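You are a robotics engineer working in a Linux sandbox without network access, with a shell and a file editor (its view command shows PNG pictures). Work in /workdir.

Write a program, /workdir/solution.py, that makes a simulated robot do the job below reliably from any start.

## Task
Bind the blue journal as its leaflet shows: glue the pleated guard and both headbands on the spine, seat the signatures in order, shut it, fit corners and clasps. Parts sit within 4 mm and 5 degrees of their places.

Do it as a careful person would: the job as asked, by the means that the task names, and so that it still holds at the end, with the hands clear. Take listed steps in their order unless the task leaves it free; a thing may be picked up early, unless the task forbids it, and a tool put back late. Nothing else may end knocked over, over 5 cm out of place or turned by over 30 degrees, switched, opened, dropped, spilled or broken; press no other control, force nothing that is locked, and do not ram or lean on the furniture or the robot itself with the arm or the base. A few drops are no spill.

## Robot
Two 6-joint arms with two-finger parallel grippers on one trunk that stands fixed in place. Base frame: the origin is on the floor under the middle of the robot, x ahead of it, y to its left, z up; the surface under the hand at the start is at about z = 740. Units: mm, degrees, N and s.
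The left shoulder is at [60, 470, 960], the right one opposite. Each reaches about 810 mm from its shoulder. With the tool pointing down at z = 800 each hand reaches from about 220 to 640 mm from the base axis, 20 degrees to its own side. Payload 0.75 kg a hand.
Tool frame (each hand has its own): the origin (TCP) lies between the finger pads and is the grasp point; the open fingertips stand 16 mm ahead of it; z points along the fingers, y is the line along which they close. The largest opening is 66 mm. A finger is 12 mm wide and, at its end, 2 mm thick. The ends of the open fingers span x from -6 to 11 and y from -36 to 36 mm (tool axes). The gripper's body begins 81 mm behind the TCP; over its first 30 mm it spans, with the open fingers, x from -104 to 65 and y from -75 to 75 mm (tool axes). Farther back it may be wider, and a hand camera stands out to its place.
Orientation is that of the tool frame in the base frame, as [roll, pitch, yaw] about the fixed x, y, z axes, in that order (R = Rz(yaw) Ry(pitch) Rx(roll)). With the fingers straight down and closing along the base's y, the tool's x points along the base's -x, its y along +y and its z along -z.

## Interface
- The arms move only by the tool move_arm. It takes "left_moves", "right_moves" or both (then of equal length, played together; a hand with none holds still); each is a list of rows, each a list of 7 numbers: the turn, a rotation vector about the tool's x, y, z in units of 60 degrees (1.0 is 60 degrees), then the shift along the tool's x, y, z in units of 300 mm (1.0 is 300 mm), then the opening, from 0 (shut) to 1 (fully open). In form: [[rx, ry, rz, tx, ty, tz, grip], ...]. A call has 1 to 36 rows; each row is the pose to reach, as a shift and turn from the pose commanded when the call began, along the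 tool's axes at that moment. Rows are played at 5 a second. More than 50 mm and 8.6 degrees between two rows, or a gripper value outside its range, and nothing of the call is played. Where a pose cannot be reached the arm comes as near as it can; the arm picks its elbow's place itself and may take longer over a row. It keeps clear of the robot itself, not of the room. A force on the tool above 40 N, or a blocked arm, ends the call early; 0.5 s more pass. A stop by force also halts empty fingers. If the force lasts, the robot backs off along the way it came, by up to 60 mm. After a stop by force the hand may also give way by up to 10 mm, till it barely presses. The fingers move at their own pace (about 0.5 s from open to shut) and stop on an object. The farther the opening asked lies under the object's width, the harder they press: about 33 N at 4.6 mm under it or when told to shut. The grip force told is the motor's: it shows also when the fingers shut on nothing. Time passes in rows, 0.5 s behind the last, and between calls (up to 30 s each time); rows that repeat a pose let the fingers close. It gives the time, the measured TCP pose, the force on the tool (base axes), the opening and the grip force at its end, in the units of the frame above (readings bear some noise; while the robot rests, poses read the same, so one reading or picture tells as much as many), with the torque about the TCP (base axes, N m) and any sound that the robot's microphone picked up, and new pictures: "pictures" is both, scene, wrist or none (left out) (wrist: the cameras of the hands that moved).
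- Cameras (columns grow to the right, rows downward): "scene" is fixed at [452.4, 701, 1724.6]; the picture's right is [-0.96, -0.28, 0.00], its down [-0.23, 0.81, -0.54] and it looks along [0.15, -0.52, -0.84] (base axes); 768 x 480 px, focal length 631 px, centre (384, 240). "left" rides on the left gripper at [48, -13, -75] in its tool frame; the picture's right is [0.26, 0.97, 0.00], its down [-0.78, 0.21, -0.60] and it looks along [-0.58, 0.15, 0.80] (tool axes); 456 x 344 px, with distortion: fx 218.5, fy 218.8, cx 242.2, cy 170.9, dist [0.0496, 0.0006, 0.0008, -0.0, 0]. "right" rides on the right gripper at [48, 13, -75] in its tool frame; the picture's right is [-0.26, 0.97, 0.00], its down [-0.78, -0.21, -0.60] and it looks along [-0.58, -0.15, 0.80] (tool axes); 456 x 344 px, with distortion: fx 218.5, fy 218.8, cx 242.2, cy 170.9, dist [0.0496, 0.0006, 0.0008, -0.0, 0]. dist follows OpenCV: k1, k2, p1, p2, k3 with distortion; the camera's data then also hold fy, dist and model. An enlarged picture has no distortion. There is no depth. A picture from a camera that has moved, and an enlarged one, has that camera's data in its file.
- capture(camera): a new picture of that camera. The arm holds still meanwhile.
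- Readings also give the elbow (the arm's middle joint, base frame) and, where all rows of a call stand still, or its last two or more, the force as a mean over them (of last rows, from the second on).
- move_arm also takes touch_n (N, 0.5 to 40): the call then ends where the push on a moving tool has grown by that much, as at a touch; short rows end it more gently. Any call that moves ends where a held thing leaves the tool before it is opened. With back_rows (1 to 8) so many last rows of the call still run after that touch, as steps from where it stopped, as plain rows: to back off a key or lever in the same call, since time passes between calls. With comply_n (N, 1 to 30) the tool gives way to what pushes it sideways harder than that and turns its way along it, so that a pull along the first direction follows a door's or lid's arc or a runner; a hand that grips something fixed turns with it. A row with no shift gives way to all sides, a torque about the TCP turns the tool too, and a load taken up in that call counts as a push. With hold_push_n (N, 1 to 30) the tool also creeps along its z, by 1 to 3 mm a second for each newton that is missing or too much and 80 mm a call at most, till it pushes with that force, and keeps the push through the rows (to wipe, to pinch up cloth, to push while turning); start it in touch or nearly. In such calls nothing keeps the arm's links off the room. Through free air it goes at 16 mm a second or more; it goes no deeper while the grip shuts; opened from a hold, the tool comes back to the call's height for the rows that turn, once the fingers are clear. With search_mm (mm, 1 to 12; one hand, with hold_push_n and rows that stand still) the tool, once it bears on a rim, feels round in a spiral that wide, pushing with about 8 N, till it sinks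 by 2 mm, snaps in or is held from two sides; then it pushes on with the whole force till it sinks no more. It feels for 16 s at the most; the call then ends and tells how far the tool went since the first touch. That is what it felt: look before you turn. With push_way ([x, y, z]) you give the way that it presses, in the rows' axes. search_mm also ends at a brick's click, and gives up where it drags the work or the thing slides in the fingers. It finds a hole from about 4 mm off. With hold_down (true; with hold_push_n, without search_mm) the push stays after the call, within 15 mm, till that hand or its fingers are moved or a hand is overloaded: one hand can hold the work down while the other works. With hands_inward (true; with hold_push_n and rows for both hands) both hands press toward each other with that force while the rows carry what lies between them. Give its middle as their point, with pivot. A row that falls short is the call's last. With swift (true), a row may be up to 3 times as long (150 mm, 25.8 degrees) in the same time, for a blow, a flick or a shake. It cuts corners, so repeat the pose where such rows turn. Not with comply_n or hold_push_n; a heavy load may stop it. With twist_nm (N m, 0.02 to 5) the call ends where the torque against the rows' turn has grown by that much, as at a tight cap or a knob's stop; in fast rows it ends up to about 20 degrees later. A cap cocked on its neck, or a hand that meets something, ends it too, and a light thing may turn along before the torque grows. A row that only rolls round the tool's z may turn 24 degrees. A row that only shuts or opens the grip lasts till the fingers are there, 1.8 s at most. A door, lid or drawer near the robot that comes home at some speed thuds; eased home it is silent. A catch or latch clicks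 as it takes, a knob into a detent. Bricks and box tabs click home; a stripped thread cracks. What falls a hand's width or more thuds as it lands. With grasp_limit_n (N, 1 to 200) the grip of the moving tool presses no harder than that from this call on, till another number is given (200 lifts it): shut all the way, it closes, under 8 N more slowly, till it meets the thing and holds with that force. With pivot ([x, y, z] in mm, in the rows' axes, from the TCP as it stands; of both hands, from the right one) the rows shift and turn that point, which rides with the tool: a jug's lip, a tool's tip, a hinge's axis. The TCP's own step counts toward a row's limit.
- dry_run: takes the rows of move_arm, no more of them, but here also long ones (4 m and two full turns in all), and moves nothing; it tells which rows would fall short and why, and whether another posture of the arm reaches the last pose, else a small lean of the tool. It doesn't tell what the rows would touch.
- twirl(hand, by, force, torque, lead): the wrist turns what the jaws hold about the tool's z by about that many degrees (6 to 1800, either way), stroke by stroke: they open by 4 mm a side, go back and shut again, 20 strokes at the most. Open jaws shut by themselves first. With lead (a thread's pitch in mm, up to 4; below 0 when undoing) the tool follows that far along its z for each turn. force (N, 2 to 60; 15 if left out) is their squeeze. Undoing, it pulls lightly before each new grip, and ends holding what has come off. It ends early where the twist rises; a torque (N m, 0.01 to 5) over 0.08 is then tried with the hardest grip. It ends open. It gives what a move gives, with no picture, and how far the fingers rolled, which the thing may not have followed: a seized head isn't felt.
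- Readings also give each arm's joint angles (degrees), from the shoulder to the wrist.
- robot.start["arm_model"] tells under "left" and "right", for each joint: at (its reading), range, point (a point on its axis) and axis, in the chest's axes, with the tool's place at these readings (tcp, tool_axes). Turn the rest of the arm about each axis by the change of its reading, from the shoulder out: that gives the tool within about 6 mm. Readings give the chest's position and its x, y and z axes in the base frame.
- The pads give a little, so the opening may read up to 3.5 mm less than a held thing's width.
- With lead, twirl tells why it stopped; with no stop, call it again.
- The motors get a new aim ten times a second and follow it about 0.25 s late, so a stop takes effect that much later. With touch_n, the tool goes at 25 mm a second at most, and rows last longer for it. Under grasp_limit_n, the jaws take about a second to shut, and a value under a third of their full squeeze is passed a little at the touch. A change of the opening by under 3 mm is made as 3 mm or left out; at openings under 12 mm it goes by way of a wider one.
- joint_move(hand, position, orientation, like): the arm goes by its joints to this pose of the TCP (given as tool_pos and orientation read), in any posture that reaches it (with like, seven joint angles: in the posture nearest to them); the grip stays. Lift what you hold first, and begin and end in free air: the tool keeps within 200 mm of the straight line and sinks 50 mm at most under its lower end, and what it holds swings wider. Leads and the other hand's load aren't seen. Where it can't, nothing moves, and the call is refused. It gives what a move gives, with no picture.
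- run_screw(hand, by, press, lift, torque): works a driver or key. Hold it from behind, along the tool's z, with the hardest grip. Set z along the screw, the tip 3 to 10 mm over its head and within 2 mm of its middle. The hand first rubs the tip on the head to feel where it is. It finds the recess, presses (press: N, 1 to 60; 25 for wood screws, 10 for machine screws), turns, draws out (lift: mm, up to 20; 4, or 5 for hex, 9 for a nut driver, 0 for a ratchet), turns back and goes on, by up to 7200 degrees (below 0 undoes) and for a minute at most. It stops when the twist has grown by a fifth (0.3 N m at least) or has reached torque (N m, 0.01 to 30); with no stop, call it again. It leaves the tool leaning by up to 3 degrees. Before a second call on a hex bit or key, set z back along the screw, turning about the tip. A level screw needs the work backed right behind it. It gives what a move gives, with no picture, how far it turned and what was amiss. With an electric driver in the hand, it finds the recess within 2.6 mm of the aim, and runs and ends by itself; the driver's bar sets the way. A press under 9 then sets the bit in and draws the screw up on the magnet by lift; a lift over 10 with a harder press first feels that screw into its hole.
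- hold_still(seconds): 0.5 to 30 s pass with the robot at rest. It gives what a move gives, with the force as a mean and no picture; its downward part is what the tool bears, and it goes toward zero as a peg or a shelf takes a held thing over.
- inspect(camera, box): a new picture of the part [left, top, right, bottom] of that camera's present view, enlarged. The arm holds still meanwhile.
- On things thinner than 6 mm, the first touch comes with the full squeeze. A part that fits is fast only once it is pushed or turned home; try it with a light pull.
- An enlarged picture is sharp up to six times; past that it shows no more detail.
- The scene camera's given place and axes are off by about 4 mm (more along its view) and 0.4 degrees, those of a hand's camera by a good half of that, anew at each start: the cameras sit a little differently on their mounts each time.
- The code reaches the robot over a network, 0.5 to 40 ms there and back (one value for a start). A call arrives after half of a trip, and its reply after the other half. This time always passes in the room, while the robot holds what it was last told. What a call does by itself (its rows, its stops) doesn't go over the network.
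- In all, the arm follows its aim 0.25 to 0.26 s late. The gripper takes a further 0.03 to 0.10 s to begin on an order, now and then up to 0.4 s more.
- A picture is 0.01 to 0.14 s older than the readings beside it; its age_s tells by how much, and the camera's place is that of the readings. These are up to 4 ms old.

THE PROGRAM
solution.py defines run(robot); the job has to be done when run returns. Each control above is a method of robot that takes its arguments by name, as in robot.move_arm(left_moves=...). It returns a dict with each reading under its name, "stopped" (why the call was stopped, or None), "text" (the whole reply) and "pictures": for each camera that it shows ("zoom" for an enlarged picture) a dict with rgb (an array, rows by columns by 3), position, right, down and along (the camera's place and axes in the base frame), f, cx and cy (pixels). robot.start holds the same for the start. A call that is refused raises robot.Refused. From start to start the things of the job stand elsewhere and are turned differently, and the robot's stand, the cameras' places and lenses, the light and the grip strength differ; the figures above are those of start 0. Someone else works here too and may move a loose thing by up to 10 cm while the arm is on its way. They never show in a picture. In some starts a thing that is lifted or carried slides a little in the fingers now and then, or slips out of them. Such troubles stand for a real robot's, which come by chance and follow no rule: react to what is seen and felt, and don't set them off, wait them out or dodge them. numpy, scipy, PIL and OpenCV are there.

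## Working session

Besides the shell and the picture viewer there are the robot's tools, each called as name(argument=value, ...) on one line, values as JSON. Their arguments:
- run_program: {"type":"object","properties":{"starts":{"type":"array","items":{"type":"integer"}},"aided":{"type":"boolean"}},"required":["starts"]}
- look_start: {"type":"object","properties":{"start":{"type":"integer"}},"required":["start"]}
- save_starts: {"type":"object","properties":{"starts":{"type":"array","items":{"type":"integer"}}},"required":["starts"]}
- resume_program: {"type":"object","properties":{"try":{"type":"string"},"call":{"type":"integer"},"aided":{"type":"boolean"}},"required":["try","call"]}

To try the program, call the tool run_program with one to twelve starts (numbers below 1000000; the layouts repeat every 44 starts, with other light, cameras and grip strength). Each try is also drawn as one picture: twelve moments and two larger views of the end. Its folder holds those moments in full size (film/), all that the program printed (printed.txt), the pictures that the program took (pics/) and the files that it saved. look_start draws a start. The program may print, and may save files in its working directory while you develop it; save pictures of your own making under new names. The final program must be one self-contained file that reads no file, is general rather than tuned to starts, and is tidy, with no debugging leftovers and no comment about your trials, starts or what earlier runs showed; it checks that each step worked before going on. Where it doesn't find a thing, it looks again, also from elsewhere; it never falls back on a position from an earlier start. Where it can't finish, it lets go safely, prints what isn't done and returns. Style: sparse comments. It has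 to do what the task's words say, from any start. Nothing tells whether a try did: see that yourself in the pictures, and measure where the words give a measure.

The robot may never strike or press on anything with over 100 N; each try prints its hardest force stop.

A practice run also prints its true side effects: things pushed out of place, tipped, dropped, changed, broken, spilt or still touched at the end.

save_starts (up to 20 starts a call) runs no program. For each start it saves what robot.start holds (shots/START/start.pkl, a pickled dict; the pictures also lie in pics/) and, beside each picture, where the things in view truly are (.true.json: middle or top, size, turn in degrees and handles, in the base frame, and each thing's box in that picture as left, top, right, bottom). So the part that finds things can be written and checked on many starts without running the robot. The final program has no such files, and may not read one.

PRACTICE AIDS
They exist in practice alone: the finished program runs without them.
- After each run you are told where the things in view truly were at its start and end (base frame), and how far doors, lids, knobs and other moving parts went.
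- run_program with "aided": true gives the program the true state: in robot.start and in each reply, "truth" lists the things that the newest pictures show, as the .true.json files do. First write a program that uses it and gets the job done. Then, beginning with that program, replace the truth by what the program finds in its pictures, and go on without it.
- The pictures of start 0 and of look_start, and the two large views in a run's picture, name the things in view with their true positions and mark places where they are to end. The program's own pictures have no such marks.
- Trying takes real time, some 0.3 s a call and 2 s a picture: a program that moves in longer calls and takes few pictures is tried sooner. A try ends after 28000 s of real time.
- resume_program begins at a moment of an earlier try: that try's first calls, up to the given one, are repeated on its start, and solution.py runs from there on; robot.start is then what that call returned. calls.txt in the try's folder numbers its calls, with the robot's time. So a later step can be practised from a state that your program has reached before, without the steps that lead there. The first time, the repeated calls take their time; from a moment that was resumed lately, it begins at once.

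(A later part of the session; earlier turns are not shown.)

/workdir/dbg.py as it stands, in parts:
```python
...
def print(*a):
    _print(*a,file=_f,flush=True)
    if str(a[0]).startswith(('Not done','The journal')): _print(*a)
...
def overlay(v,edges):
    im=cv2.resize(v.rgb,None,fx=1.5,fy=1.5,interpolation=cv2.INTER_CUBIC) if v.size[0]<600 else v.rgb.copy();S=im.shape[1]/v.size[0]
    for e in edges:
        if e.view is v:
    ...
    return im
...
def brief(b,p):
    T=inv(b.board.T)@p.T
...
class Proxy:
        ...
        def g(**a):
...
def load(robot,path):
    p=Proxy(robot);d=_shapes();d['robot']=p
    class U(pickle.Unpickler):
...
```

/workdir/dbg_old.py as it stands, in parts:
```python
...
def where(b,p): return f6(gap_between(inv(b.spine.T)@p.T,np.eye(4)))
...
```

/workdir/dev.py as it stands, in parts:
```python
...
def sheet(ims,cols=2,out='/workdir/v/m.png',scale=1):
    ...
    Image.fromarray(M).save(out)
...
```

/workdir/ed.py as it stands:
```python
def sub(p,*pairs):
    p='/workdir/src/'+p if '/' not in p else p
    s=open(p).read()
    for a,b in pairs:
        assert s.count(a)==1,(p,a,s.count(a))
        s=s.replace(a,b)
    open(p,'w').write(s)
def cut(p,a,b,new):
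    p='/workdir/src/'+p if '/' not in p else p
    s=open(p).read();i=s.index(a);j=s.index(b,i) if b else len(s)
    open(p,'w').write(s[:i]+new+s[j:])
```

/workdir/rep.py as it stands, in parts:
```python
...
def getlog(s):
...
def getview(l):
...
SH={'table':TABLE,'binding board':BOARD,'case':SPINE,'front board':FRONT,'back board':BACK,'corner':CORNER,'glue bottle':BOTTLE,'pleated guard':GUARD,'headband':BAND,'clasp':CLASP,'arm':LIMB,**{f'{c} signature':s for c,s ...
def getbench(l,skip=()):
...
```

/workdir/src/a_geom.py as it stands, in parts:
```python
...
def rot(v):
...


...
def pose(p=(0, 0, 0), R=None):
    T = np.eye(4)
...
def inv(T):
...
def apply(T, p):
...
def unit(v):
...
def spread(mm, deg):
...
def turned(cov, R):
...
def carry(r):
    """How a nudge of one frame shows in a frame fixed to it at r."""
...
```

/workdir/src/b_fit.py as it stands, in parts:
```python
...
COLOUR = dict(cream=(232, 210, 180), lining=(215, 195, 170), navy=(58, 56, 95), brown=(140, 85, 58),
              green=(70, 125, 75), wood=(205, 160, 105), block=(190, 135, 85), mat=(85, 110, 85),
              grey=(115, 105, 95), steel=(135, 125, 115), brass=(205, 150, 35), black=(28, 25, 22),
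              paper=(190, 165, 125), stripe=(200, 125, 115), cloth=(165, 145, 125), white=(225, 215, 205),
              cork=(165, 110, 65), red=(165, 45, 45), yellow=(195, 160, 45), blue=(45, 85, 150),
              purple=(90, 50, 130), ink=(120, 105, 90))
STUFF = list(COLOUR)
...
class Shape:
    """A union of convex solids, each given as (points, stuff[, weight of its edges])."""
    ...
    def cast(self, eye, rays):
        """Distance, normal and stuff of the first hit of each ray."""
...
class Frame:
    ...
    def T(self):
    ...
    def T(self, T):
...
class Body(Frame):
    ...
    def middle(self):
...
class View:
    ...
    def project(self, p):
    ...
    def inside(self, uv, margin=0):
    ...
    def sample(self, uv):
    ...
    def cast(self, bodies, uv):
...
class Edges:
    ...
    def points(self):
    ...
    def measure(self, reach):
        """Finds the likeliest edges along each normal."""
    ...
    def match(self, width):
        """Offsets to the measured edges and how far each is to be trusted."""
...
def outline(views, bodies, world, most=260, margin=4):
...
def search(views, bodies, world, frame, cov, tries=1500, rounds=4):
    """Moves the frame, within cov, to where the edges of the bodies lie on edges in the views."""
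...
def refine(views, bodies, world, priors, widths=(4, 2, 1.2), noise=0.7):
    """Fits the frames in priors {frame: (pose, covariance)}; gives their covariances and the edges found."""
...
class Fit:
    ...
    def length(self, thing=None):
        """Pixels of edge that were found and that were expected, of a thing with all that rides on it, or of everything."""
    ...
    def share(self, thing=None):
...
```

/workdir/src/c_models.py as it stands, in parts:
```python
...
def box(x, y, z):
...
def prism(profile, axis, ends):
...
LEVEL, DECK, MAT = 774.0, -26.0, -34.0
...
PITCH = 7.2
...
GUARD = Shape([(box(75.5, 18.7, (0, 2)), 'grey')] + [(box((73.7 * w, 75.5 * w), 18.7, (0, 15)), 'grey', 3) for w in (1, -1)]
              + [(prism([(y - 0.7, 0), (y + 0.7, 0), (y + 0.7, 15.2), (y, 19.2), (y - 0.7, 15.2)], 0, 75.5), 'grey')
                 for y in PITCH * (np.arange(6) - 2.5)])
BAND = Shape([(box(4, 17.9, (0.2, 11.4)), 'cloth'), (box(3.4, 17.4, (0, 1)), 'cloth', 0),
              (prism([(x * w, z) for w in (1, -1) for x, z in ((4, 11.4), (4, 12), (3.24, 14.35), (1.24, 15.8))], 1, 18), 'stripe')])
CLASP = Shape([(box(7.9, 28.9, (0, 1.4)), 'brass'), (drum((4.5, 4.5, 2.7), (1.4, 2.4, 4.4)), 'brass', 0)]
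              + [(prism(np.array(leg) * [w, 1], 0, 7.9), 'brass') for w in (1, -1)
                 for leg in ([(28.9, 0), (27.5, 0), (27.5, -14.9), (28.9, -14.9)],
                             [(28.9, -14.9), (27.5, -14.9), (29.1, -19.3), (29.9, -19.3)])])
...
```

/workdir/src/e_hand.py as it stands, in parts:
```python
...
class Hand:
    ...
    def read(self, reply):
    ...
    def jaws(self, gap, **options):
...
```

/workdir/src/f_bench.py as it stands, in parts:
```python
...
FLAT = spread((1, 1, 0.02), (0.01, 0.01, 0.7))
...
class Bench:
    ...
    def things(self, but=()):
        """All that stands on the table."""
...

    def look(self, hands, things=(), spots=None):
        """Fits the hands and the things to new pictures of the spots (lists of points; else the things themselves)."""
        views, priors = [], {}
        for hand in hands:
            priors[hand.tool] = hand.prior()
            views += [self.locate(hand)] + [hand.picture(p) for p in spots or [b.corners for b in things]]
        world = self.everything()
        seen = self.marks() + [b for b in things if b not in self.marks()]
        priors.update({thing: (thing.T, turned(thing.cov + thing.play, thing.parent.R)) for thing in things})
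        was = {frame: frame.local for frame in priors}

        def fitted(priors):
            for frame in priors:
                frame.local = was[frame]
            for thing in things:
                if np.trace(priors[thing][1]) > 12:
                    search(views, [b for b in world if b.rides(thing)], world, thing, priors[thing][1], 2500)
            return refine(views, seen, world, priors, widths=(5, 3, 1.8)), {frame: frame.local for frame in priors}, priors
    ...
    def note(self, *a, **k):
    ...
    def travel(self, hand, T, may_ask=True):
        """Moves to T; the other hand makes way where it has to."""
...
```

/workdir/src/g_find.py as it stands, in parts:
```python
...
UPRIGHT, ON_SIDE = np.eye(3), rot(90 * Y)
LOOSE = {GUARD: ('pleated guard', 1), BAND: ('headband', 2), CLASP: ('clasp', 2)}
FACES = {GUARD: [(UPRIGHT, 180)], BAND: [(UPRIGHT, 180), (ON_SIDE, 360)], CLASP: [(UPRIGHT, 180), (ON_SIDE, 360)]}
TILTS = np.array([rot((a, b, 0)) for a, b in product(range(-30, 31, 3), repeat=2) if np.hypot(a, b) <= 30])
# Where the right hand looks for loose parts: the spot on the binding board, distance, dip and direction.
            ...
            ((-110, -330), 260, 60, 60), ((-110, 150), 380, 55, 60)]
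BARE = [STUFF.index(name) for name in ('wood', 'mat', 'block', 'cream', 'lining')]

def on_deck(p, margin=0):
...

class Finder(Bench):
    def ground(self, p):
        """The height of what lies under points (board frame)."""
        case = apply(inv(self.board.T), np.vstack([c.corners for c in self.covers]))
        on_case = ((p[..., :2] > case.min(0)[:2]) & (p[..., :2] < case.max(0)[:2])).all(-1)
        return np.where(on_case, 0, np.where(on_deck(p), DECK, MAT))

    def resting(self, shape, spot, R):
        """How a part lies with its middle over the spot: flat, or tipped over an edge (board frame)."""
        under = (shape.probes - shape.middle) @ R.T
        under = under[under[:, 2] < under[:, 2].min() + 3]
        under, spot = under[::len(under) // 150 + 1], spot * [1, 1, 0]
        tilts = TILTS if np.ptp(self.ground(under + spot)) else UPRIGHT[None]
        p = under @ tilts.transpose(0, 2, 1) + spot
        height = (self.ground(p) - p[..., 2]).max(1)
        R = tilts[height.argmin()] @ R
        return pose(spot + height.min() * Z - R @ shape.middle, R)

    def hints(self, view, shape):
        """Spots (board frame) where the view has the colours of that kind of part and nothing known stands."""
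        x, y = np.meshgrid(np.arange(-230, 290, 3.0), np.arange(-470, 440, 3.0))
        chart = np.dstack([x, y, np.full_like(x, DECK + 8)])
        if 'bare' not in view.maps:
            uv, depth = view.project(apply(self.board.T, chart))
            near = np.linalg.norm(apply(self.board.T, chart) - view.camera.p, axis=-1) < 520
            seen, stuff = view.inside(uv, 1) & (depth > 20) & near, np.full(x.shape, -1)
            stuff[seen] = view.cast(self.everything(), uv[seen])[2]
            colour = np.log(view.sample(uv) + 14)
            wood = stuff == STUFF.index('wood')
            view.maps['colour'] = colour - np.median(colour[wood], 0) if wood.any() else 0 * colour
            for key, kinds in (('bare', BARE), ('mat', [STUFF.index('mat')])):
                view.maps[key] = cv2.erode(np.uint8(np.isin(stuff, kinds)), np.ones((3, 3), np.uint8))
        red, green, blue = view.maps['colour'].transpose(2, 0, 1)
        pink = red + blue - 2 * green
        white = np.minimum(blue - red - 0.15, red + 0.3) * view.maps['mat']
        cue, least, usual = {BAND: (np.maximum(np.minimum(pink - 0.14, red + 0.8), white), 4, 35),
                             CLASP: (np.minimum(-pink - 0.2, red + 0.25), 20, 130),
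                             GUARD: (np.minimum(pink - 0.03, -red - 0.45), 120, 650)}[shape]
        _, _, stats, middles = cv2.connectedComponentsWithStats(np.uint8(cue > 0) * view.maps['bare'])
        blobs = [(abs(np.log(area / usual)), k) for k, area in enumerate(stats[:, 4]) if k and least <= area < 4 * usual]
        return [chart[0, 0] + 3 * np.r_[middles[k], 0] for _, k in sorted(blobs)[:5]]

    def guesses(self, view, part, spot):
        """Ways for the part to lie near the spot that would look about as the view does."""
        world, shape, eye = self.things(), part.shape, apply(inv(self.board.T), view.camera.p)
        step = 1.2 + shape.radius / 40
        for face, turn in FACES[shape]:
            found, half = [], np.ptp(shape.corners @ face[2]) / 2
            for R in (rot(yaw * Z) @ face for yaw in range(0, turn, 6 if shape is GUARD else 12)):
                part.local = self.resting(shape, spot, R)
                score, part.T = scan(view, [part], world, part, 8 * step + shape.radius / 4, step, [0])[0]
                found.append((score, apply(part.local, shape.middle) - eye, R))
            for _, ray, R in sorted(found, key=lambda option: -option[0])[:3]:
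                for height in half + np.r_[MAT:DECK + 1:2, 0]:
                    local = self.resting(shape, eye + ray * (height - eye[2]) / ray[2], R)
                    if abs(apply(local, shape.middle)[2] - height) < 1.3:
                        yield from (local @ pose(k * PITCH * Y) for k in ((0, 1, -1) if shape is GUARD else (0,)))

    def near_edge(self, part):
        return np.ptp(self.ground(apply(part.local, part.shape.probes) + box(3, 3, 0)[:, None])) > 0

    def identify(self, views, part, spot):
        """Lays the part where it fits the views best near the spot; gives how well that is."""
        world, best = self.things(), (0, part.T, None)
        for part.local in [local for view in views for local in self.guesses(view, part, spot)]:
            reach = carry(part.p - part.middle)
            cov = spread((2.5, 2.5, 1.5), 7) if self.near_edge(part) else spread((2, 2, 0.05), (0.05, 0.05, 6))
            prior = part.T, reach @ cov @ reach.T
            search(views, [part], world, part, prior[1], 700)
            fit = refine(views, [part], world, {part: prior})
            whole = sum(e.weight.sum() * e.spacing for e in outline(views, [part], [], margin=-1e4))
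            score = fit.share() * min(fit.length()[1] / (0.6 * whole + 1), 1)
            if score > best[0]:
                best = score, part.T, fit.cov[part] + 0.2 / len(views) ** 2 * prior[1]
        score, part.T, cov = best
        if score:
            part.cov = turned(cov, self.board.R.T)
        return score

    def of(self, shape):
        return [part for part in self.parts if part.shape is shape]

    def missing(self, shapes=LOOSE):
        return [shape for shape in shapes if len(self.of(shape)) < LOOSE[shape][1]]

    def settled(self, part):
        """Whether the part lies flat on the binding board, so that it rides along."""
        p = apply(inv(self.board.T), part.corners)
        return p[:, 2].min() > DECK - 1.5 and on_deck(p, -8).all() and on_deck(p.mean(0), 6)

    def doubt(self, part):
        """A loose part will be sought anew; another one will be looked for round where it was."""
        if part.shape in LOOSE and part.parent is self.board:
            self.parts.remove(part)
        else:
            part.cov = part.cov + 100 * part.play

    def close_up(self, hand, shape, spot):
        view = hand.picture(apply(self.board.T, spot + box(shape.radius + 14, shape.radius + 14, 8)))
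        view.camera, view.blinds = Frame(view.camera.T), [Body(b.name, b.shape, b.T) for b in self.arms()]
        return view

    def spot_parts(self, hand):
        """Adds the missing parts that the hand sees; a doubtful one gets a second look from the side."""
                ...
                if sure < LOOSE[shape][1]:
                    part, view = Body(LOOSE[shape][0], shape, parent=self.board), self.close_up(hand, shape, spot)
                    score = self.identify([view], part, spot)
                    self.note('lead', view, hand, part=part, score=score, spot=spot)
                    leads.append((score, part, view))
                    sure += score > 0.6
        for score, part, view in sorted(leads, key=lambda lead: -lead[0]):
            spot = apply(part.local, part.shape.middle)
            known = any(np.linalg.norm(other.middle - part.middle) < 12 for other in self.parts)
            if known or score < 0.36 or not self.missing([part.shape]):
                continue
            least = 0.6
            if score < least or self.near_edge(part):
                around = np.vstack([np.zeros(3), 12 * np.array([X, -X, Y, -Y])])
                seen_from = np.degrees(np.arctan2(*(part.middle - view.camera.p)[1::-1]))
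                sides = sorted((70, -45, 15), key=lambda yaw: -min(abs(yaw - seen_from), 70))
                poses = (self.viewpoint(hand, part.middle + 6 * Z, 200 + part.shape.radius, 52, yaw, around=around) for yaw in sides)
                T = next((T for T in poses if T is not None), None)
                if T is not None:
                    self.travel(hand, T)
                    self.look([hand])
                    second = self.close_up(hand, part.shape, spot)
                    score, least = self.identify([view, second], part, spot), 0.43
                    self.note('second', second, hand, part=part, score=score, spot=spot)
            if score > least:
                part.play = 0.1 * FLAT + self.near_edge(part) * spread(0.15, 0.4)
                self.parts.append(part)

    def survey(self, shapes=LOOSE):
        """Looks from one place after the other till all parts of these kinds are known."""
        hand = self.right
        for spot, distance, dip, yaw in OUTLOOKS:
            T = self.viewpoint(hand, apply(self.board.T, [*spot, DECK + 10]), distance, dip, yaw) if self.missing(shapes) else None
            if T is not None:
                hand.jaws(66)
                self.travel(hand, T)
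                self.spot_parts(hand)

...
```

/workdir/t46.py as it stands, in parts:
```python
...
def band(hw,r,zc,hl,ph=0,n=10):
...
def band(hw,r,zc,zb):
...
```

View /workdir/v/m.png

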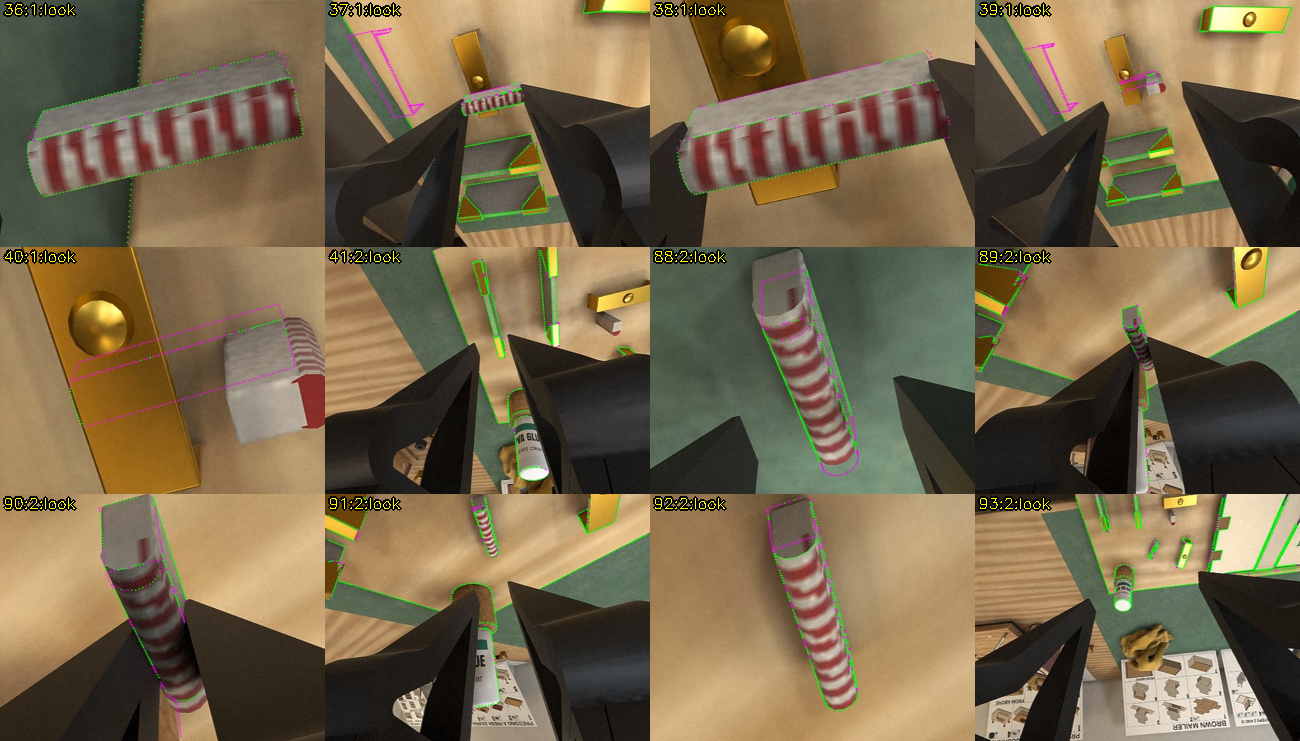

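```bash
cd /workdir && cp -r src src_ctx6 && python3 - <<'E'
from ed import *
cut('c_models.py',"BAND = Shape","CLASP = Shape","""BAND = Shape([(box(4, 17.9, (0.85, 11.35)), 'cloth'), (box(3.2, 17.2, (0, 1)), 'cloth', 0),
              (prism([(x * w, z) for w in (1, -1) for x, z in ((4, 11.35), (4, 12), (3.24, 14.35), (1.24, 15.8))], 1, 18), 'stripe')]
             + [(box(3.99, (17.7 * w, 17.89 * w), (0.86, 11.3)), 'cloth', 1.5) for w in (1, -1)])
""")
sub('g_find.py',
("TILTS = np.array([rot((a, b, 0)) for a, b in product(range(-30, 31, 3), repeat=2) if np.hypot(a, b) <= 30])",
"""TILTS = np.array([rot((a, b, 0)) for a, b in product(range(-32, 33), repeat=2)
                  if 0 < np.hypot(a, b) <= 32 and (a * b == 0 or a % 8 == b % 8 == 0)])
# Pleats and stripes repeat by this much, so a fit may be off by one of them.
REPEAT = {GUARD: PITCH, BAND: 4.4}"""),
("""class Finder(Bench):
""","""def tipping(T):
    \"\"\"The turn by which a lying part is off the level.\"\"\"
    up = T[:3, np.abs(T[2, :3]).argmax()]
    return np.degrees(np.cross(Z, up * np.sign(up[2])))


def lying(part, mm, degrees):
    \"\"\"How unsure the pose of a lying part is: it slides and turns on what bears it, and rocks if it is tipped over an edge.\"\"\"
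    tilt = tipping(part.T)
    tipped = np.linalg.norm(tilt) > 2
    rock = np.r_[0, 0, 0, unit(tilt) * degrees / 2] * tipped
    cov = turned(spread((mm, mm, mm / (3 if tipped else 40)), (0.03, 0.03, degrees)), rot(tilt)) + np.outer(rock, rock)
    reach = carry(part.p - part.middle)
    return reach @ cov @ reach.T


def striped(view, band, world):
    \"\"\"Whether the view shows red and white stripes on the roll of a headband, or nothing of it.\"\"\"
    uv = view.project(apply(band.T, np.linspace((0, -16, 12.5), (0, 16, 12.5), 65)))[0]
    roll = view.inside(uv) & (view.cast([band] + world + view.blinds, uv)[3] == 0)
    aside = apply(band.T, [0, 0, 13]) + 3 * unit(np.cross(np.cross(band.R[:, 1], view.camera.p - band.middle), band.R[:, 1]))
    colour = np.log(view.sample(view.project(aside + np.outer(np.linspace(-16, 16, 65), band.R[:, 1]))[0][None])[0] + 14)
    if roll.sum() < 20:
        return True
    white, red = np.percentile((colour[:, 0] - colour[:, 1])[roll], (20, 85))
    return red > 0.4 and red > white + 0.18


class Finder(Bench):
"""))
cut('g_find.py',"    def resting(self","    def hints(self",'''    def rests(self, shape, spot, R):
        """The ways for a part to lie with its middle about over the spot: flat, or tipped over an edge (board frame)."""
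        under = (shape.probes - shape.middle) @ R.T
        under = under[under[:, 2] < under[:, 2].min() + 3]
        under, spot, ways = under[::len(under) // 150 + 1], spot * [1, 1, 0], {}
        shifts = np.vstack([np.zeros(3), box(2.5, 2.5, 0)[::2]])
        for shift, ground in zip(shifts, self.ground(under + spot + shifts[:, None])):
            high, low = ground.max(), ground.min()
            borne = under[ground == high, :2]
            flat = (borne.min(0) < 0).all() and (borne.max(0) > 0).all()
            if (flat, high) not in ways:
                tilt, height = UPRIGHT, high - ((shape.corners - shape.middle) @ R[2]).min()
                if not flat:
                    p = under @ TILTS.transpose(0, 2, 1) + spot + shift
                    foot, prop = (low - p[..., 2]).max(1), np.where(self.ground(p) == high, high - p[..., 2], -99).max(1)
                    k = np.argmin(np.maximum(foot, prop) + 2 * np.abs(foot - prop))
                    tilt, height = TILTS[k], max(foot[k], prop[k])
                ways[flat, high] = pose(spot + height * Z - tilt @ R @ shape.middle, tilt @ R)
        return ways

    def resting(self, shape, spot, R):
        return next(iter(self.rests(shape, spot, R).values()))

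''')
cut('g_find.py',"            for _, ray, R in sorted(found","    def of(self",'''            for _, ray, R in sorted(found, key=lambda option: -option[0])[:3]:
                ways = {}
                for height in half + np.r_[MAT:DECK + 1, 0]:
                    for way, local in self.rests(shape, eye + ray * (height - eye[2]) / ray[2], R).items():
                        miss = abs(apply(local, shape.middle)[2] - height)
                        if miss < ways.get(way, (1.2,))[0]:
                            ways[way] = miss, local
                yield from (local for _, local in ways.values())

    def near_edge(self, part):
        return np.ptp(self.ground(apply(part.local, part.shape.probes) + box(3, 3, 0)[:, None])) > 0

    def identify(self, views, part, spot):
        """Lays the part where it fits the views best near the spot; gives how well that is."""
        world = self.things()

        def tried(local, mm, degrees):
            part.local = local
            prior = part.T, lying(part, mm, degrees)
            search(views, [part], world, part, prior[1], 700)
            fit = refine(views, [part], world, {part: prior})
            whole = sum(e.weight.sum() * e.spacing for e in outline(views, [part], [], margin=-1e4))
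            score = fit.share() * min(fit.length()[1] / (0.6 * whole + 1), 1)
            if part.shape is BAND and not all(striped(view, part, world) for view in views):
                score /= 2
            return score, part.local, fit.cov[part] + 0.2 / len(views) ** 2 * lying(part, 2, 6)

        rank = lambda options: sorted(options, key=lambda option: -option[0])
        found = rank(tried(local, 2, 6) for local in [local for view in views for local in self.guesses(view, part, spot)])
        if not found:
            return 0
        if part.shape in REPEAT and found[0][0] > 0.3:
            found = rank(found + [tried(local @ pose(way * REPEAT[part.shape] * Y), 1, 2)
                                  for _, local, _ in found[:2] for way in (1, -1)])
        score, part.local, cov = found[0]
        part.cov, part.play = (turned(c, self.board.R.T) for c in (cov, lying(part, 0.3, 0.3)))
        return score

''')
cut('g_find.py',"        p = apply(inv(self.board.T), part.corners)","    def doubt(self",'''        p = apply(inv(self.board.T), part.corners)
        return p[:, 2].min() > DECK - 1.5 and on_deck(p, -20).all() and on_deck(p.mean(0), 4)

''')
sub('g_find.py',("known = any(np.linalg.norm(other.middle - part.middle) < 12 for other in self.parts)",
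"known = any((np.abs(apply(inv(other.T), part.middle) - other.shape.middle) < other.shape.high - other.shape.middle + 2).all()\n                        for other in self.parts)"),
("""            if score > least:
                part.play = 0.1 * FLAT + self.near_edge(part) * spread(0.15, 0.4)
""","""            if score > least:
"""),
("""                hand.jaws(66)
                self.travel(hand, T)
                self.spot_parts(hand)""","""                if not hand.held:
                    hand.jaws(66)
                self.travel(hand, T)
                self.spot_parts(hand)"""),
("""    def close_up(self""","""    def look(self, hands, things=(), spots=None):
        \"\"\"Also notices loose parts that are no longer where they lay.\"\"\"
        fit = super().look(hands, things, spots)
        for part in self.things(things):
            if part.shape in LOOSE and part.parent is self.board and fit.length(part)[1] > 90 and fit.share(part) < 0.3 * fit.share():
                self.note('GONE', None, part=part, share=fit.share(part), n=fit.length(part)[1])
                self.doubt(part)
        return fit

    def close_up(self"""))
E
cat > t49.py <<'E'
# replay identify on logged leads made before any drag, against the truth of the layout
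exec(open('rep.py').read());import re
from multiprocessing import Pool
def truth(s):
    th=[]
    for c in('scene','right','left'):
        for t in json.load(open(f'shots/{s%44}/pics/000_{c}.true.json'))['things']:
            if not any(t['name']==u['name'] and t['centre']==u['centre'] for u in th): th.append(t)
    b=[t for t in th if t['name']=='case back board'] or [t for t in th if 'front board' in t['name']]
    c=np.array(b[0]['pivot'])+[0,23 if 'back' in b[0]['name'] else -23,0]
    return [(t['name'],np.array(t['centre'])-c,t.get('yaw',0)%180,t.get('tilt',0)) for t in th if 'yaw' in t]
def job(d):
    s=int(d.split('start')[1]);L=getlog(d);TR=truth(s);out=[];leads={}
    for line in open(d+'/log.txt'):
        if line.startswith('== 2') or ' take ' in line: break
        m=re.match(r'\s+(lead|second) (\d+) ([\d.]+) \[.*?\] (\D+) \[',line)
        if not m: continue
        l=L[int(m[2])]
        if 'spot' not in l: continue
        b=getbench(l);sh=SH[m[4]];W=b.W;arms=[x for x in W if x.name in('finger','palm','arm')]
        b.hands=[];b.parts=[x for x in W[5:] if x not in arms];v=getview(l);v.blinds=arms;V=[v]
        if m[1]=='lead': leads[sh,int(m[2])]=(v,l['spot'])
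        else: V=[min((x for (q,_),x in list(leads.items())[::-1] if q is sh),key=lambda x:np.linalg.norm(x[1][:2]-l['spot'][:2])//15)[0],v]
        p=Body(m[4],sh,parent=b.board);t0=time.time();sc=b.identify(V,p,l['spot']);mid=apply(p.local,sh.middle)
        t=min((t for t in TR if m[4].split()[-1] in t[0]),key=lambda t:np.linalg.norm(t[1]-mid));e=mid-t[1]
        yaw=(np.degrees(np.arctan2(p.local[1,1],p.local[0,1]))-t[2]+90)%180-90;T=np.degrees(np.arccos(min(p.local[2,2],1)))
        false=np.linalg.norm(e)>20;bad=np.abs(e).max()>2.5 or abs(yaw)>3 or abs(T-t[3])>3
        if (false and sc>.36) or (bad and not false) or (sc<.55 and not false) or ALL:
            out.append(f"{d[5:]} {m[1][:3]}{m[2]} {m[4][-5:]} {m[3]}>{sc:.2f} "+(f'FALSE {mid.round()}' if false else f'e={e.round(1)} y{yaw:.0f} T{T:.0f}/{t[3]}'+' BAD'*int(bad))+f' {time.time()-t0:.0f}s')
        else: out.append('')
    return out
ALL=0
if __name__=='__main__':
    R=sum(Pool(6).map(job,sorted(glob.glob('runs/'+sys.argv[1]+'_start*'))),[]);print(len(R),'leads');print('\n'.join(r for r in R if r))
E
nproc; export OMP_NUM_THREADS=1; time python3 t49.py '03[2346]'
```

```text
2
103 leads
033_start13 lea7 clasp 0.35>0.37 FALSE [ 242. -406.  -22.] 2s
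033_start3 lea4 dband 0.50>0.33 e=[-6.6 -1.  -0.1] y2 T0/0 BAD 3s
033_start3 lea7 clasp 0.42>0.42 e=[-1.8 -0.6 -0.1] y-0 T0/0 1s
033_start3 sec9 dband 0.55>0.48 e=[ 0.2 -0.1 -0.1] y1 T0/0 7s
033_start3 sec11 dband 0.49>0.49 e=[-0.5 -0.8 -0.1] y0 T0/0 6s
034_start1 lea3 guard 0.63>0.64 e=[-2.  -3.2  0.6] y1 T0/0 BAD 2s
034_start1 lea6 clasp 0.36>0.38 FALSE [ 242. -407.  -22.] 2s
034_start1 sec8 dband 0.55>0.54 e=[-1.1 -1.1 -1.6] y1 T16/17 7s
034_start17 lea3 dband 0.69>0.34 e=[-0.1 -0.3 -0.3] y1 T40/27 BAD 3s
034_start17 sec6 dband 0.69>0.32 e=[ 1.2 -0.2  1. ] y1 T27/27 6s
034_start2 lea4 dband 0.66>0.34 e=[-0.3 -0.7 -0.4] y0 T20/22 3s
034_start2 sec7 dband 0.65>0.36 e=[-0.9 -0.6  0.8] y0 T21/22 7s
034_start2 lea11 guard 0.61>0.61 e=[-3.9 -0.7 -1.9] y-0 T23/21 BAD 2s
034_start2 sec14 guard 0.71>0.59 e=[-1.6 -0.3 -1.9] y-0 T10/21 BAD 5s
034_start4 lea5 dband 0.55>0.39 e=[-3.4 -1.3 -0.1] y-1 T0/0 BAD 2s
036_start14 lea3 guard 0.78>0.78 e=[-3.  -0.1  0.6] y-0 T0/0 BAD 2s
036_start14 lea4 dband 0.52>0.72 e=[-3.4  1.4  0. ] y-0 T90/90 BAD 3s
036_start14 sec7 dband 0.51>0.42 e=[-0.5 -0.3  0.1] y1 T90/90 6s
036_start17 lea3 dband 0.69>0.34 e=[ 4.6 -0.1 -3.2] y0 T36/27 BAD 3s
036_start17 sec7 dband 0.68>0.33 e=[ 0.2 -0.5  1. ] y0 T27/27 5s
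036_start17 sec15 dband 0.71>0.51 e=[ 0.8  1.7 -0.1] y0 T0/0 2s
036_start17 lea21 dband 0.71>0.36 e=[ 5.2 -0.3 -3.2] y0 T35/27 BAD 1s
036_start17 sec23 dband 0.68>0.33 e=[-0.1 -0.6  1.2] y0 T26/27 2s
036_start2 lea4 dband 0.69>0.46 e=[  8.6   6.6 -10. ] y-3 T90/22 BAD 3s
036_start2 sec7 dband 0.64>0.33 e=[-0.5 -0.9  2. ] y0 T22/22 6s
036_start2 lea9 guard 0.63>0.65 e=[-1.1  0.7 -3.6] y-1 T11/21 BAD 2s
036_start2 lea10 clasp 0.71>0.47 e=[-11.4  -2.2  -0.1] y5 T0/0 BAD 1s
036_start2 sec13 guard 0.68>0.65 e=[-1.  -0.2 -1.7] y-0 T13/21 BAD 2s
036_start9 lea5 dband 0.70>0.37 e=[-1.2 -0.9  0. ] y-0 T90/90 3s
036_start9 sec8 dband 0.58>0.27 e=[-1.6 -0.6  0.1] y0 T90/90 6s
real	0m58.470s
user	1m46.854s
sys	0m2.374s
```

```bash
cd /workdir && cat > t50.py <<'E'
exec(open('t49.py').read().split("def job")[0])
ims=[]
for d,k in [('033_start3',4),('034_start17',3),('034_start17',6),('034_start2',4),('034_start2',7),('036_start14',7),('036_start9',5),('036_start9',8),('036_start2',9),('036_start2',13),('036_start2',10),('034_start4',5)]:
    l=getlog('runs/'+d)[k];b=getbench(l);arms=[x for x in b.W if x.name in('finger','palm','arm')];b.hands=[];b.parts=[x for x in b.W[5:] if x not in arms];v=getview(l);v.blinds=arms
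    sh=GUARD if d=='036_start2' and k!=10 else CLASP if k==10 else BAND
    st=striped;striped=lambda *a:True
    p=Body('x',sh,parent=b.board);sc=b.identify([v],p,l['spot']);striped=st;band=p
    aside = apply(band.T, [0, 0, 13]) + 3 * unit(np.cross(np.cross(band.R[:, 1], v.camera.p - band.middle), band.R[:, 1]))
    uv=v.project(aside + np.outer(np.linspace(-16, 16, 65), band.R[:, 1]))[0];c=np.log(v.sample(uv[None])[0]+14)
    print(d,k,round(sc,2),brief(b,p),np.percentile(c[:,0]-c[:,1],(20,85)))
    es=outline([v],[p],b.things());[e.measure(4) for e in es];im=overlay(v,es)
    if sh is BAND: cv2.polylines(im,[np.int32(uv*1.5)],0,(0,255,255),1)
    h=int(v.f/v.project(p.middle)[1]*1.5*(sh.radius+4));ims.append(cv2.resize(cv2.getRectSubPix(im,(2*h,2*h),tuple(map(float,v.project(p.middle)[0]*1.5))),(320,320),interpolation=cv2.INTER_CUBIC))
sheet(ims,4)
E
OMP_NUM_THREADS=1 python3 t50.py
```

```text
033_start3 4 0.42 [  19.1 -260.9  -22. ] y134 T90 [0.21 0.23]
034_start17 3 0.67 [ 124.9 -251.3  -19.3] y1 T40 [0.2  0.29]
034_start17 6 0.7 [ 127.3 -249.3  -21. ] y179 T25 [0.18 0.59]
034_start2 4 0.69 [ 127.7 -297.7  -20.4] y166 T20 [0.11 0.34]
034_start2 7 0.78 [ 128.2 -296.   -21.3] y165 T21 [0.2  0.82]
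036_start14 7 0.77 [ -32.6 -408.8  -30. ] y147 T90 [0.18 0.78]
036_start9 5 0.74 [ 140.8 -263.9  -30. ] y54 T90 [0.06 0.1 ]
036_start9 8 0.72 [ 141.2 -261.9  -30. ] y54 T90 [0.15 0.74]
036_start2 9 0.65 [-167.1  -75.3  -20.6] y2 T11 [0.11 0.18]
036_start2 13 0.63 [-168.4  -75.3  -16.7] y3 T12 [0.11 0.15]
036_start2 10 0.47 [-156.4 -202.2  -14.1] y90 T0 [0.28 0.29]
034_start4 5 0.43 [  -1.3 -302.3  -22. ] y134 T90 [0.19 0.22]
```

View /workdir/v/m.png

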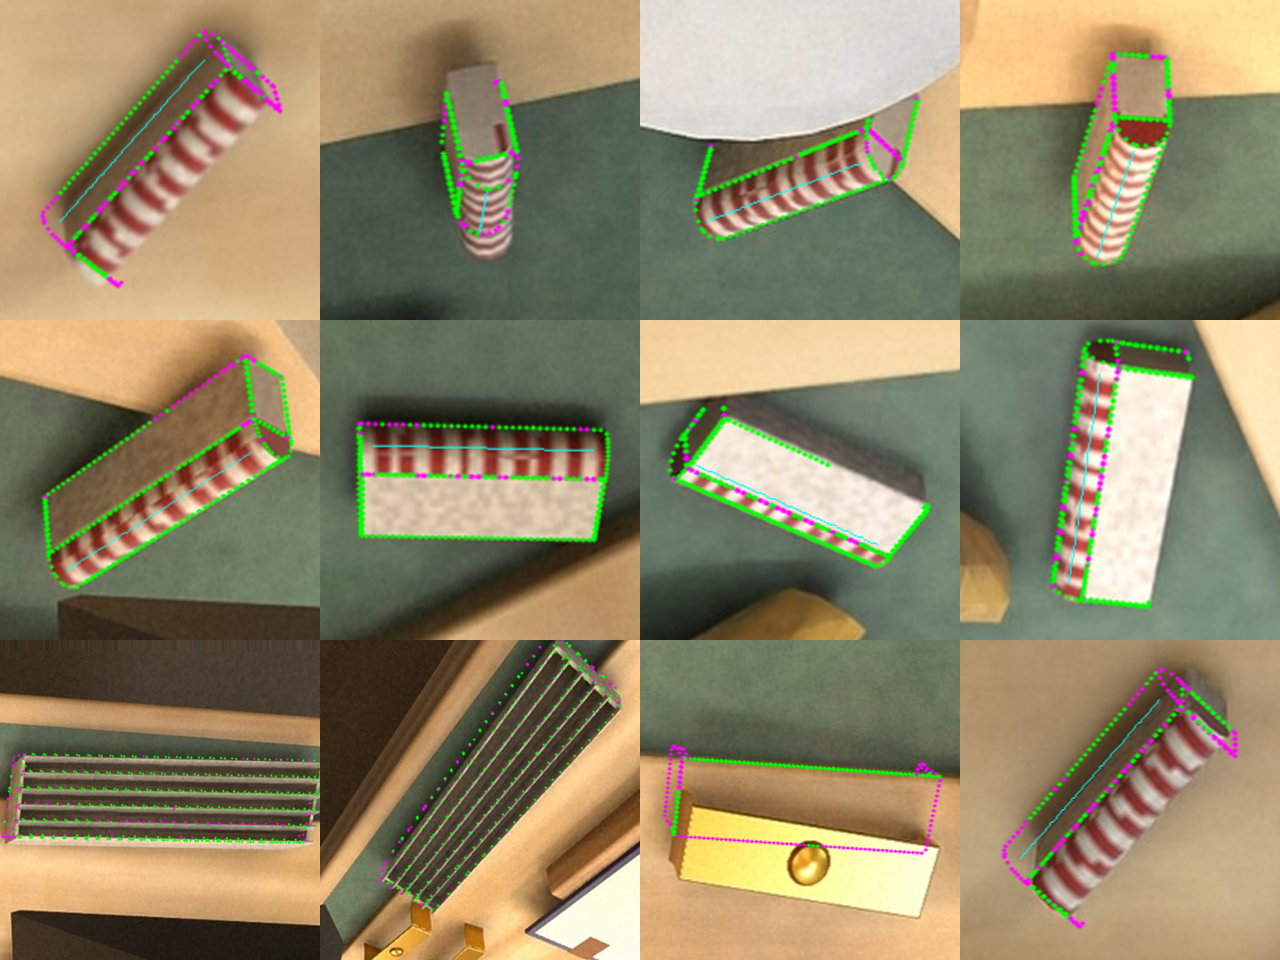

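```bash
cd /workdir && python3 - <<'E'
from ed import *
cut('g_find.py',"def striped(view","class Finder",'''class Chart:
    """A view laid out on a level grid over the binding board, to tell parts by their colours."""

    def __init__(self, view, world, board, middle, reach, step, wood=None):
        x, y = np.meshgrid(*(np.arange(m - r, m + r, step) for m, r in zip(middle, reach)))
        self.view, self.step, self.points = view, step, np.dstack([x, y, np.full_like(x, DECK + 8)])
        p = apply(board.T, self.points)
        self.uv, depth = view.project(p)
        seen, stuff = view.inside(self.uv, 1) & (depth > 20) & (np.linalg.norm(p - view.camera.p, axis=-1) < 520), np.full(x.shape, -1)
        stuff[seen] = view.cast(world, self.uv[seen])[2]
        self.bare, self.mat = (cv2.erode(np.uint8(np.isin(stuff, [STUFF.index(name) for name in names])), np.ones((3, 3), np.uint8))
                               for names in (BARE, ['mat']))
        colour, deck = np.log(view.sample(self.uv) + 14), stuff == STUFF.index('wood')
        self.wood = np.median(colour[deck], 0) if wood is None and deck.any() else wood
        red, green, blue = (colour - (np.log(COLOUR['wood']) if self.wood is None else self.wood)).transpose(2, 0, 1)
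        pink = red + blue - 2 * green
        self.white = np.minimum(blue - red - 0.15, red + 0.3) * self.mat > 0
        self.cues = {BAND: (pink > 0.14) & (red > -0.8), CLASP: (pink < -0.2) & (red > -0.25), GUARD: (pink > 0.03) & (red < -0.45)}
        self.stripes = pink > 0.24
        self.brass = (pink < -0.15) & (red - green > -0.22)

    def hints(self, shape):
        """Spots that have the colours of that kind of part while nothing known stands there."""
        least, usual = {BAND: (4, 35), CLASP: (20, 130), GUARD: (120, 650)}[shape]
        _, _, stats, middles = cv2.connectedComponentsWithStats(self.bare * (self.cues[shape] | self.white * (shape is BAND)))
        blobs = [(abs(np.log(area / usual)), k) for k, area in enumerate(stats[:, 4]) if k and least <= area < 4 * usual]
        return [self.points[0, 0] + self.step * np.r_[middles[k], 0] for _, k in sorted(blobs)[:5]]

    def single_out(self, shape):
        """Keeps to the patch of the part's colour that is largest and nearest the middle."""
        cue = {BAND: self.stripes, CLASP: self.brass, GUARD: self.cues[GUARD]}[shape]
        mask = cv2.morphologyEx(cue * self.bare, cv2.MORPH_CLOSE, np.ones((5, 5), np.uint8))
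        n, labels, stats, middles = cv2.connectedComponentsWithStats(mask)
        off = np.linalg.norm(middles / len(mask) - 0.5, axis=1)
        self.patch = labels == (1 + np.argmax(stats[1:, 4] * np.exp(-(off[1:] / 0.2) ** 2)) if n > 1 else -1)
        self.patch &= self.bare > 0
        return self

    def covered(self, part):
        """The cells that the coloured bits of the part would cover."""
        stuff = self.view.cast([part], self.uv.reshape(-1, 2))[2].reshape(self.bare.shape)
        return (stuff >= 0) & (stuff != STUFF.index('cloth')) & (self.bare > 0)

    def overlap(self, part):
        covered = self.covered(part)
        return (2 * (covered & self.patch).sum() + 10) / (covered.sum() + self.patch.sum() + 20)

    def offset(self, part):
        """The shift (board frame) that would bring the part onto the patch."""
        covered = self.covered(part)
        return self.points[self.patch].mean(0) - self.points[covered].mean(0) if covered.any() and self.patch.any() else np.zeros(3)


''')
sub('g_find.py',("BARE = [STUFF.index(name) for name in ('wood', 'mat', 'block', 'cream', 'lining')]","BARE = ('wood', 'mat', 'block', 'cream', 'lining')"),
("""        under, spot, ways = under[::len(under) // 150 + 1], spot * [1, 1, 0], {}
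""","""        sides = ConvexHull(under[:, :2]).equations
        under = under[(under[:, :2] @ sides[:, :2].T + sides[:, 2]).max(1) > -1.2]
        under = under[np.argsort(under[:, 2])]
        under, spot, ways = under[np.unique(under[:, :2] // 1.5, axis=0, return_index=True)[1]], spot * [1, 1, 0], {}
"""))
cut('g_find.py',"    def hints(self, view, shape):\n        \"\"\"Spots (board","            for _, ray, R in sorted(found",'''    def guesses(self, chart, part, spot):
        """Ways for the part to lie near the spot that would cover the chart's patch."""
        shape, eye = part.shape, apply(inv(self.board.T), chart.view.camera.p)
        for face, turn in FACES[shape]:
            found, half = [], np.ptp(shape.corners @ face[2]) / 2
            for R in (rot(yaw * Z) @ face for yaw in range(0, turn, 5 if shape is GUARD else 10)):
                part.local = pose([*spot[:2], DECK + half] - R @ shape.middle, R)
                for _ in range(2):
                    part.local = pose(chart.offset(part)) @ part.local
                found.append((chart.overlap(part), apply(part.local, shape.middle) - eye, R))
''')
cut('g_find.py',"    def identify(self","            part.local = local",'''    def identify(self, charts, part, spot):
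        """Lays the part where it fits the charts best near the spot; gives how well that is."""
        world, views = self.things(), [chart.view for chart in charts]

        def tried(local, mm, degrees):
''')
sub('g_find.py',("""            if part.shape is BAND and not all(striped(view, part, world) for view in views):
                score /= 2
            return score, part.local,""","""            DETAIL.append((score, [chart.overlap(part) for chart in charts]))
            return np.sqrt(score * np.mean([chart.overlap(part) for chart in charts])), part.local,"""),
("[local for view in views for local in self.guesses(view, part, spot)]","[local for chart in charts for local in self.guesses(chart, part, spot)]"),
("BARE = (","DETAIL = []\nBARE = ("))
s=open('t49.py').read()
s=s.replace("p=Body(m[4],sh,parent=b.board);t0=time.time();sc=b.identify(V,p,l['spot'])","""w=L[max(k for k in range(int(m[2])) if L[k]['name'].endswith('look'))];wb=getbench(w);wood=Chart(getview(w),wb.W,wb.board,(30,-15),(260,455),6).wood
        r=sh.radius+14;C=[Chart(x,b.things()+x.blinds,b.board,l['spot'],(r,r),r/36,wood).single_out(sh) for x in V];DETAIL.clear()
        p=Body(m[4],sh,parent=b.board);t0=time.time();sc=b.identify(C,p,l['spot']);det=max(DETAIL or [(0,[0])],key=lambda x:x[0]*np.mean(x[1]))""").replace("{m[3]}>{sc:.2f} ","{sc:.2f}({det[0]:.2f} {np.round(det[1],2)}) ").replace("Pool(6)","Pool(2)").replace("np.abs(e).max()>2.5","np.abs(e).max()>3.5").replace("sc<.55","sc<.62").replace("sc>.36","sc>.3")
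open('t49.py','w').write(s)
E
export OMP_NUM_THREADS=1; time python3 t49.py '03[2346]'
```

```text
103 leads
033_start13 lea7 clasp 0.36(0.25 [0.52]) FALSE [ 237. -398.  -22.] 1s
033_start3 lea4 dband 0.42(0.28 [0.61]) e=[-3.2 -2.5 -0.1] y-8 T0/0 BAD 1s
033_start3 lea6 clasp 0.38(0.20 [0.71]) FALSE [ 219. -388.  -26.] 1s
034_start1 lea6 clasp 0.37(0.21 [0.65]) FALSE [ 219. -385.  -26.] 1s
034_start14 lea5 clasp 0.39(0.21 [0.73]) FALSE [ 221. -383.  -26.] 1s
034_start17 lea3 dband 0.59(0.63 [0.55]) e=[ 6.6  0.2 -3.4] y0 T29/27 BAD 1s
034_start17 lea8 guard 0.70(0.64 [0.77]) e=[2.7 8.7 0.6] y0 T0/0 BAD 0s
034_start2 lea5 clasp 0.35(0.17 [0.74]) FALSE [ 222. -397.  -26.] 1s
034_start2 lea11 guard 0.79(0.66 [0.94]) e=[-1.1  0.2 -2.9] y-0 T13/21 BAD 0s
034_start2 sec14 guard 0.69(0.60 [0.93 0.63]) e=[-1.6 -0.4 -1.8] y-0 T10/21 BAD 1s
034_start4 lea6 clasp 0.38(0.20 [0.75]) FALSE [ 221. -389.  -26.] 0s
034_start4 lea13 clasp 0.57(0.46 [0.7]) e=[ 0.6 -1.5 -0.2] y1 T0/0 0s
034_start9 lea5 clasp 0.35(0.18 [0.66]) FALSE [ 222. -382.  -26.] 1s
034_start9 lea9 clasp 0.31(0.19 [0.5]) FALSE [ 263. -275.  -22.] 1s
034_start9 lea11 dband 0.47(0.44 [0.5]) FALSE [219. 444. -30.] 0s
036_start17 lea9 guard 0.72(0.65 [0.79]) e=[ 3.8 10.5  0.6] y0 T0/0 BAD 0s
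036_start17 lea30 guard 0.70(0.65 [0.76]) e=[2.7 8.7 0.6] y0 T0/0 BAD 0s
036_start17 sec32 guard 0.66(0.57 [0.77 0.78]) e=[2.2 8.8 0.6] y0 T0/0 BAD 1s
036_start2 lea4 dband 0.69(0.69 [0.7]) e=[-3.6 -0.6  1.4] y0 T24/22 BAD 1s
036_start2 lea11 clasp 0.48(0.33 [0.7]) FALSE [ 187. -284.  -26.] 1s
036_start2 sec13 guard 0.71(0.64 [0.93 0.65]) e=[-1.2  0.1 -1.4] y-0 T11/21 BAD 1s
036_start9 lea5 dband 0.41(0.73 [0.23]) e=[-1.2 -0.9  0. ] y-0 T90/90 1s
036_start9 sec8 dband 0.54(0.56 [0.24 0.8 ]) e=[-1.6 -0.7  0.1] y0 T90/90 1s
036_start9 lea11 clasp 0.46(0.33 [0.65]) FALSE [ 187. -285.  -26.] 1s
036_start9 sec13 clasp 0.36(0.26 [0.61 0.37]) FALSE [ 185. -287.  -26.] 1s
real	0m42.087s
user	1m21.943s
sys	0m0.792s
```

```bash
cd /workdir && python3 - <<'E'
from ed import *
sub('g_find.py',("np.sqrt(score * np.mean([chart.overlap(part) for chart in charts])), part.local,","score ** 0.75 * np.mean([chart.overlap(part) for chart in charts]) ** 0.25, part.local,"))
sub('./t49.py',("x[0]*np.mean(x[1])","x[0]**3*np.mean(x[1])"))
E
cat > t50.py <<'E'
exec(open('t49.py').read().split("def job")[0])
ims=[]
for d,k,sh in eval(sys.argv[1]):
    L=getlog('runs/'+d);l=L[k];b=getbench(l);arms=[x for x in b.W if x.name in('finger','palm','arm')];b.hands=[];b.parts=[x for x in b.W[5:] if x not in arms];v=getview(l);v.blinds=arms
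    w=L[max(j for j in range(k) if L[j]['name'].endswith('look'))];wb=getbench(w);wood=Chart(getview(w),wb.W,wb.board,(30,-15),(260,455),6).wood
    r=sh.radius+14;C=Chart(v,b.things()+v.blinds,b.board,l['spot'],(r,r),r/36,wood).single_out(sh)
    p=Body('x',sh,parent=b.board);g=[]
    for p.local in list(b.guesses(C,p,l['spot'])): g.append(brief(b,p))
    DETAIL.clear();sc=b.identify([C],p,l['spot']);print(d,k,round(sc,2),brief(b,p));print('   ',*[f'{x} {e:.2f} {o[0]:.2f};' for x,(e,o) in zip(g,DETAIL)])
    es=outline([v],[p],b.things());[e.measure(4) for e in es];im=overlay(v,es)
    for u in C.uv[C.patch]*1.5: cv2.circle(im,(int(u[0]),int(u[1])),0,(0,255,255),-1)
    h=int(v.f/v.project(p.middle)[1]*1.5*(sh.radius+4));ims.append(cv2.resize(cv2.getRectSubPix(im,(2*h,2*h),tuple(map(float,v.project(p.middle)[0]*1.5))),(320,320),interpolation=cv2.INTER_CUBIC))
sheet(ims,4)
E
OMP_NUM_THREADS=1 python3 t50.py "[('033_start3',4,BAND),('034_start2',11,GUARD),('034_start17',3,BAND),('036_start9',5,BAND)]"; python3 - <<'E'
exec(open('/workdir/rep.py').read())
b=getbench(getlog('runs/034_start2')[11])
for x in(-163,-165,-166,-168,-170,-175): print(x,[(k,np.round(apply(T,GUARD.middle),1),tipping(T).round()) for k,T in b.rests(GUARD,np.array([x,-76.,0]),rot(-87*Z)).items()])
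E
```

```text
033_start3 4 0.36 [  13.5 -261.6  -18.1] y138 T0
    [  17.3 -260.1  -18.1] y130 T0 0.33 0.48; [  17.3 -260.1  -18.1] y140 T0 0.33 0.47; [  17.4 -260.2  -18.1] y120 T0 0.28 0.61; [  25.4 -256.4  -22. ] y130 T90 0.42 0.02; [  24.8 -255.8  -22. ] y140 T90 0.42 0.02; [  25.9 -257.2  -22. ] y120 T90 0.43 0.02;
034_start2 11 0.73 [-166.3  -76.6  -17.5] y3 T20
    [-167.1  -77.5  -17.4] y5 T17 0.59 0.91; [-166.9  -76.4  -18.1] y0 T22 0.61 0.91; [-167.3  -77.6  -17.4] y175 T17 0.66 0.94;
034_start17 3 0.61 [ 131.6 -250.8  -22.4] y0 T29
    [ 129.6 -251.5  -20.4] y11 T20 0.63 0.51; [ 129.6 -251.1  -20.4] y169 T20 0.62 0.52; [ 130.1 -251.4  -20.9] y0 T19 0.63 0.51; [ 141.2 -256.1  -30. ] y170 T90 0.42 0.19; [ 137.9 -256.5  -25.8] y170 T92 0.49 0.22; [ 141.9 -256.   -30. ] y0 T90 0.41 0.21; [ 138.5 -256.4  -26.1] y0 T90 0.49 0.24; [ 142.1 -244.1  -30. ] y180 T90 0.16 0.20; [ 138.7 -244.6  -26.1] y180 T90 0.43 0.49;
036_start9 5 0.55 [ 140.8 -263.9  -30. ] y54 T90
    [ 144.2 -260.8  -26.1] y0 T0 0.09 0.10; [ 140.9 -260.9  -22.2] y0 T13 0.15 0.10; [ 144.1 -260.8  -26.1] y10 T0 0.07 0.10; [ 140.7 -260.9  -22. ] y10 T14 0.15 0.09; [ 144.1 -260.4  -26.1] y170 T0 0.10 0.07; [ 140.8 -260.5  -22. ] y170 T14 0.14 0.09; [ 145.3 -256.8  -30. ] y70 T90 0.69 0.23; [ 144.3 -258.7  -30. ] y80 T90 0.69 0.24; [ 143.9 -260.7  -30. ] y90 T90 0.34 0.08;
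-163 [((np.False_, np.float64(-26.0)), array([-163.,  -76.,  -16.]), array([  0., -23.,   0.])), ((np.True_, np.float64(-26.0)), array([-163. ,  -76. ,  -16.4]), array([0., 0., 0.]))]
-165 [((np.False_, np.float64(-26.0)), array([-165. ,  -76. ,  -16.9]), array([  0., -21.,   0.]))]
-166 [((np.False_, np.float64(-26.0)), array([-166. ,  -76. ,  -17.6]), array([  0., -19.,   0.]))]
-168 [((np.False_, np.float64(-26.0)), array([-168. ,  -76. ,  -18.2]), array([  0., -17.,   0.]))]
-170 [((np.False_, np.float64(-26.0)), array([-170. ,  -76. ,  -18.5]), array([  0., -16.,   0.]))]
-175 [((np.False_, np.float64(-26.0)), array([-175. ,  -76. ,  -19.4]), array([  0., -13.,   0.]))]
```

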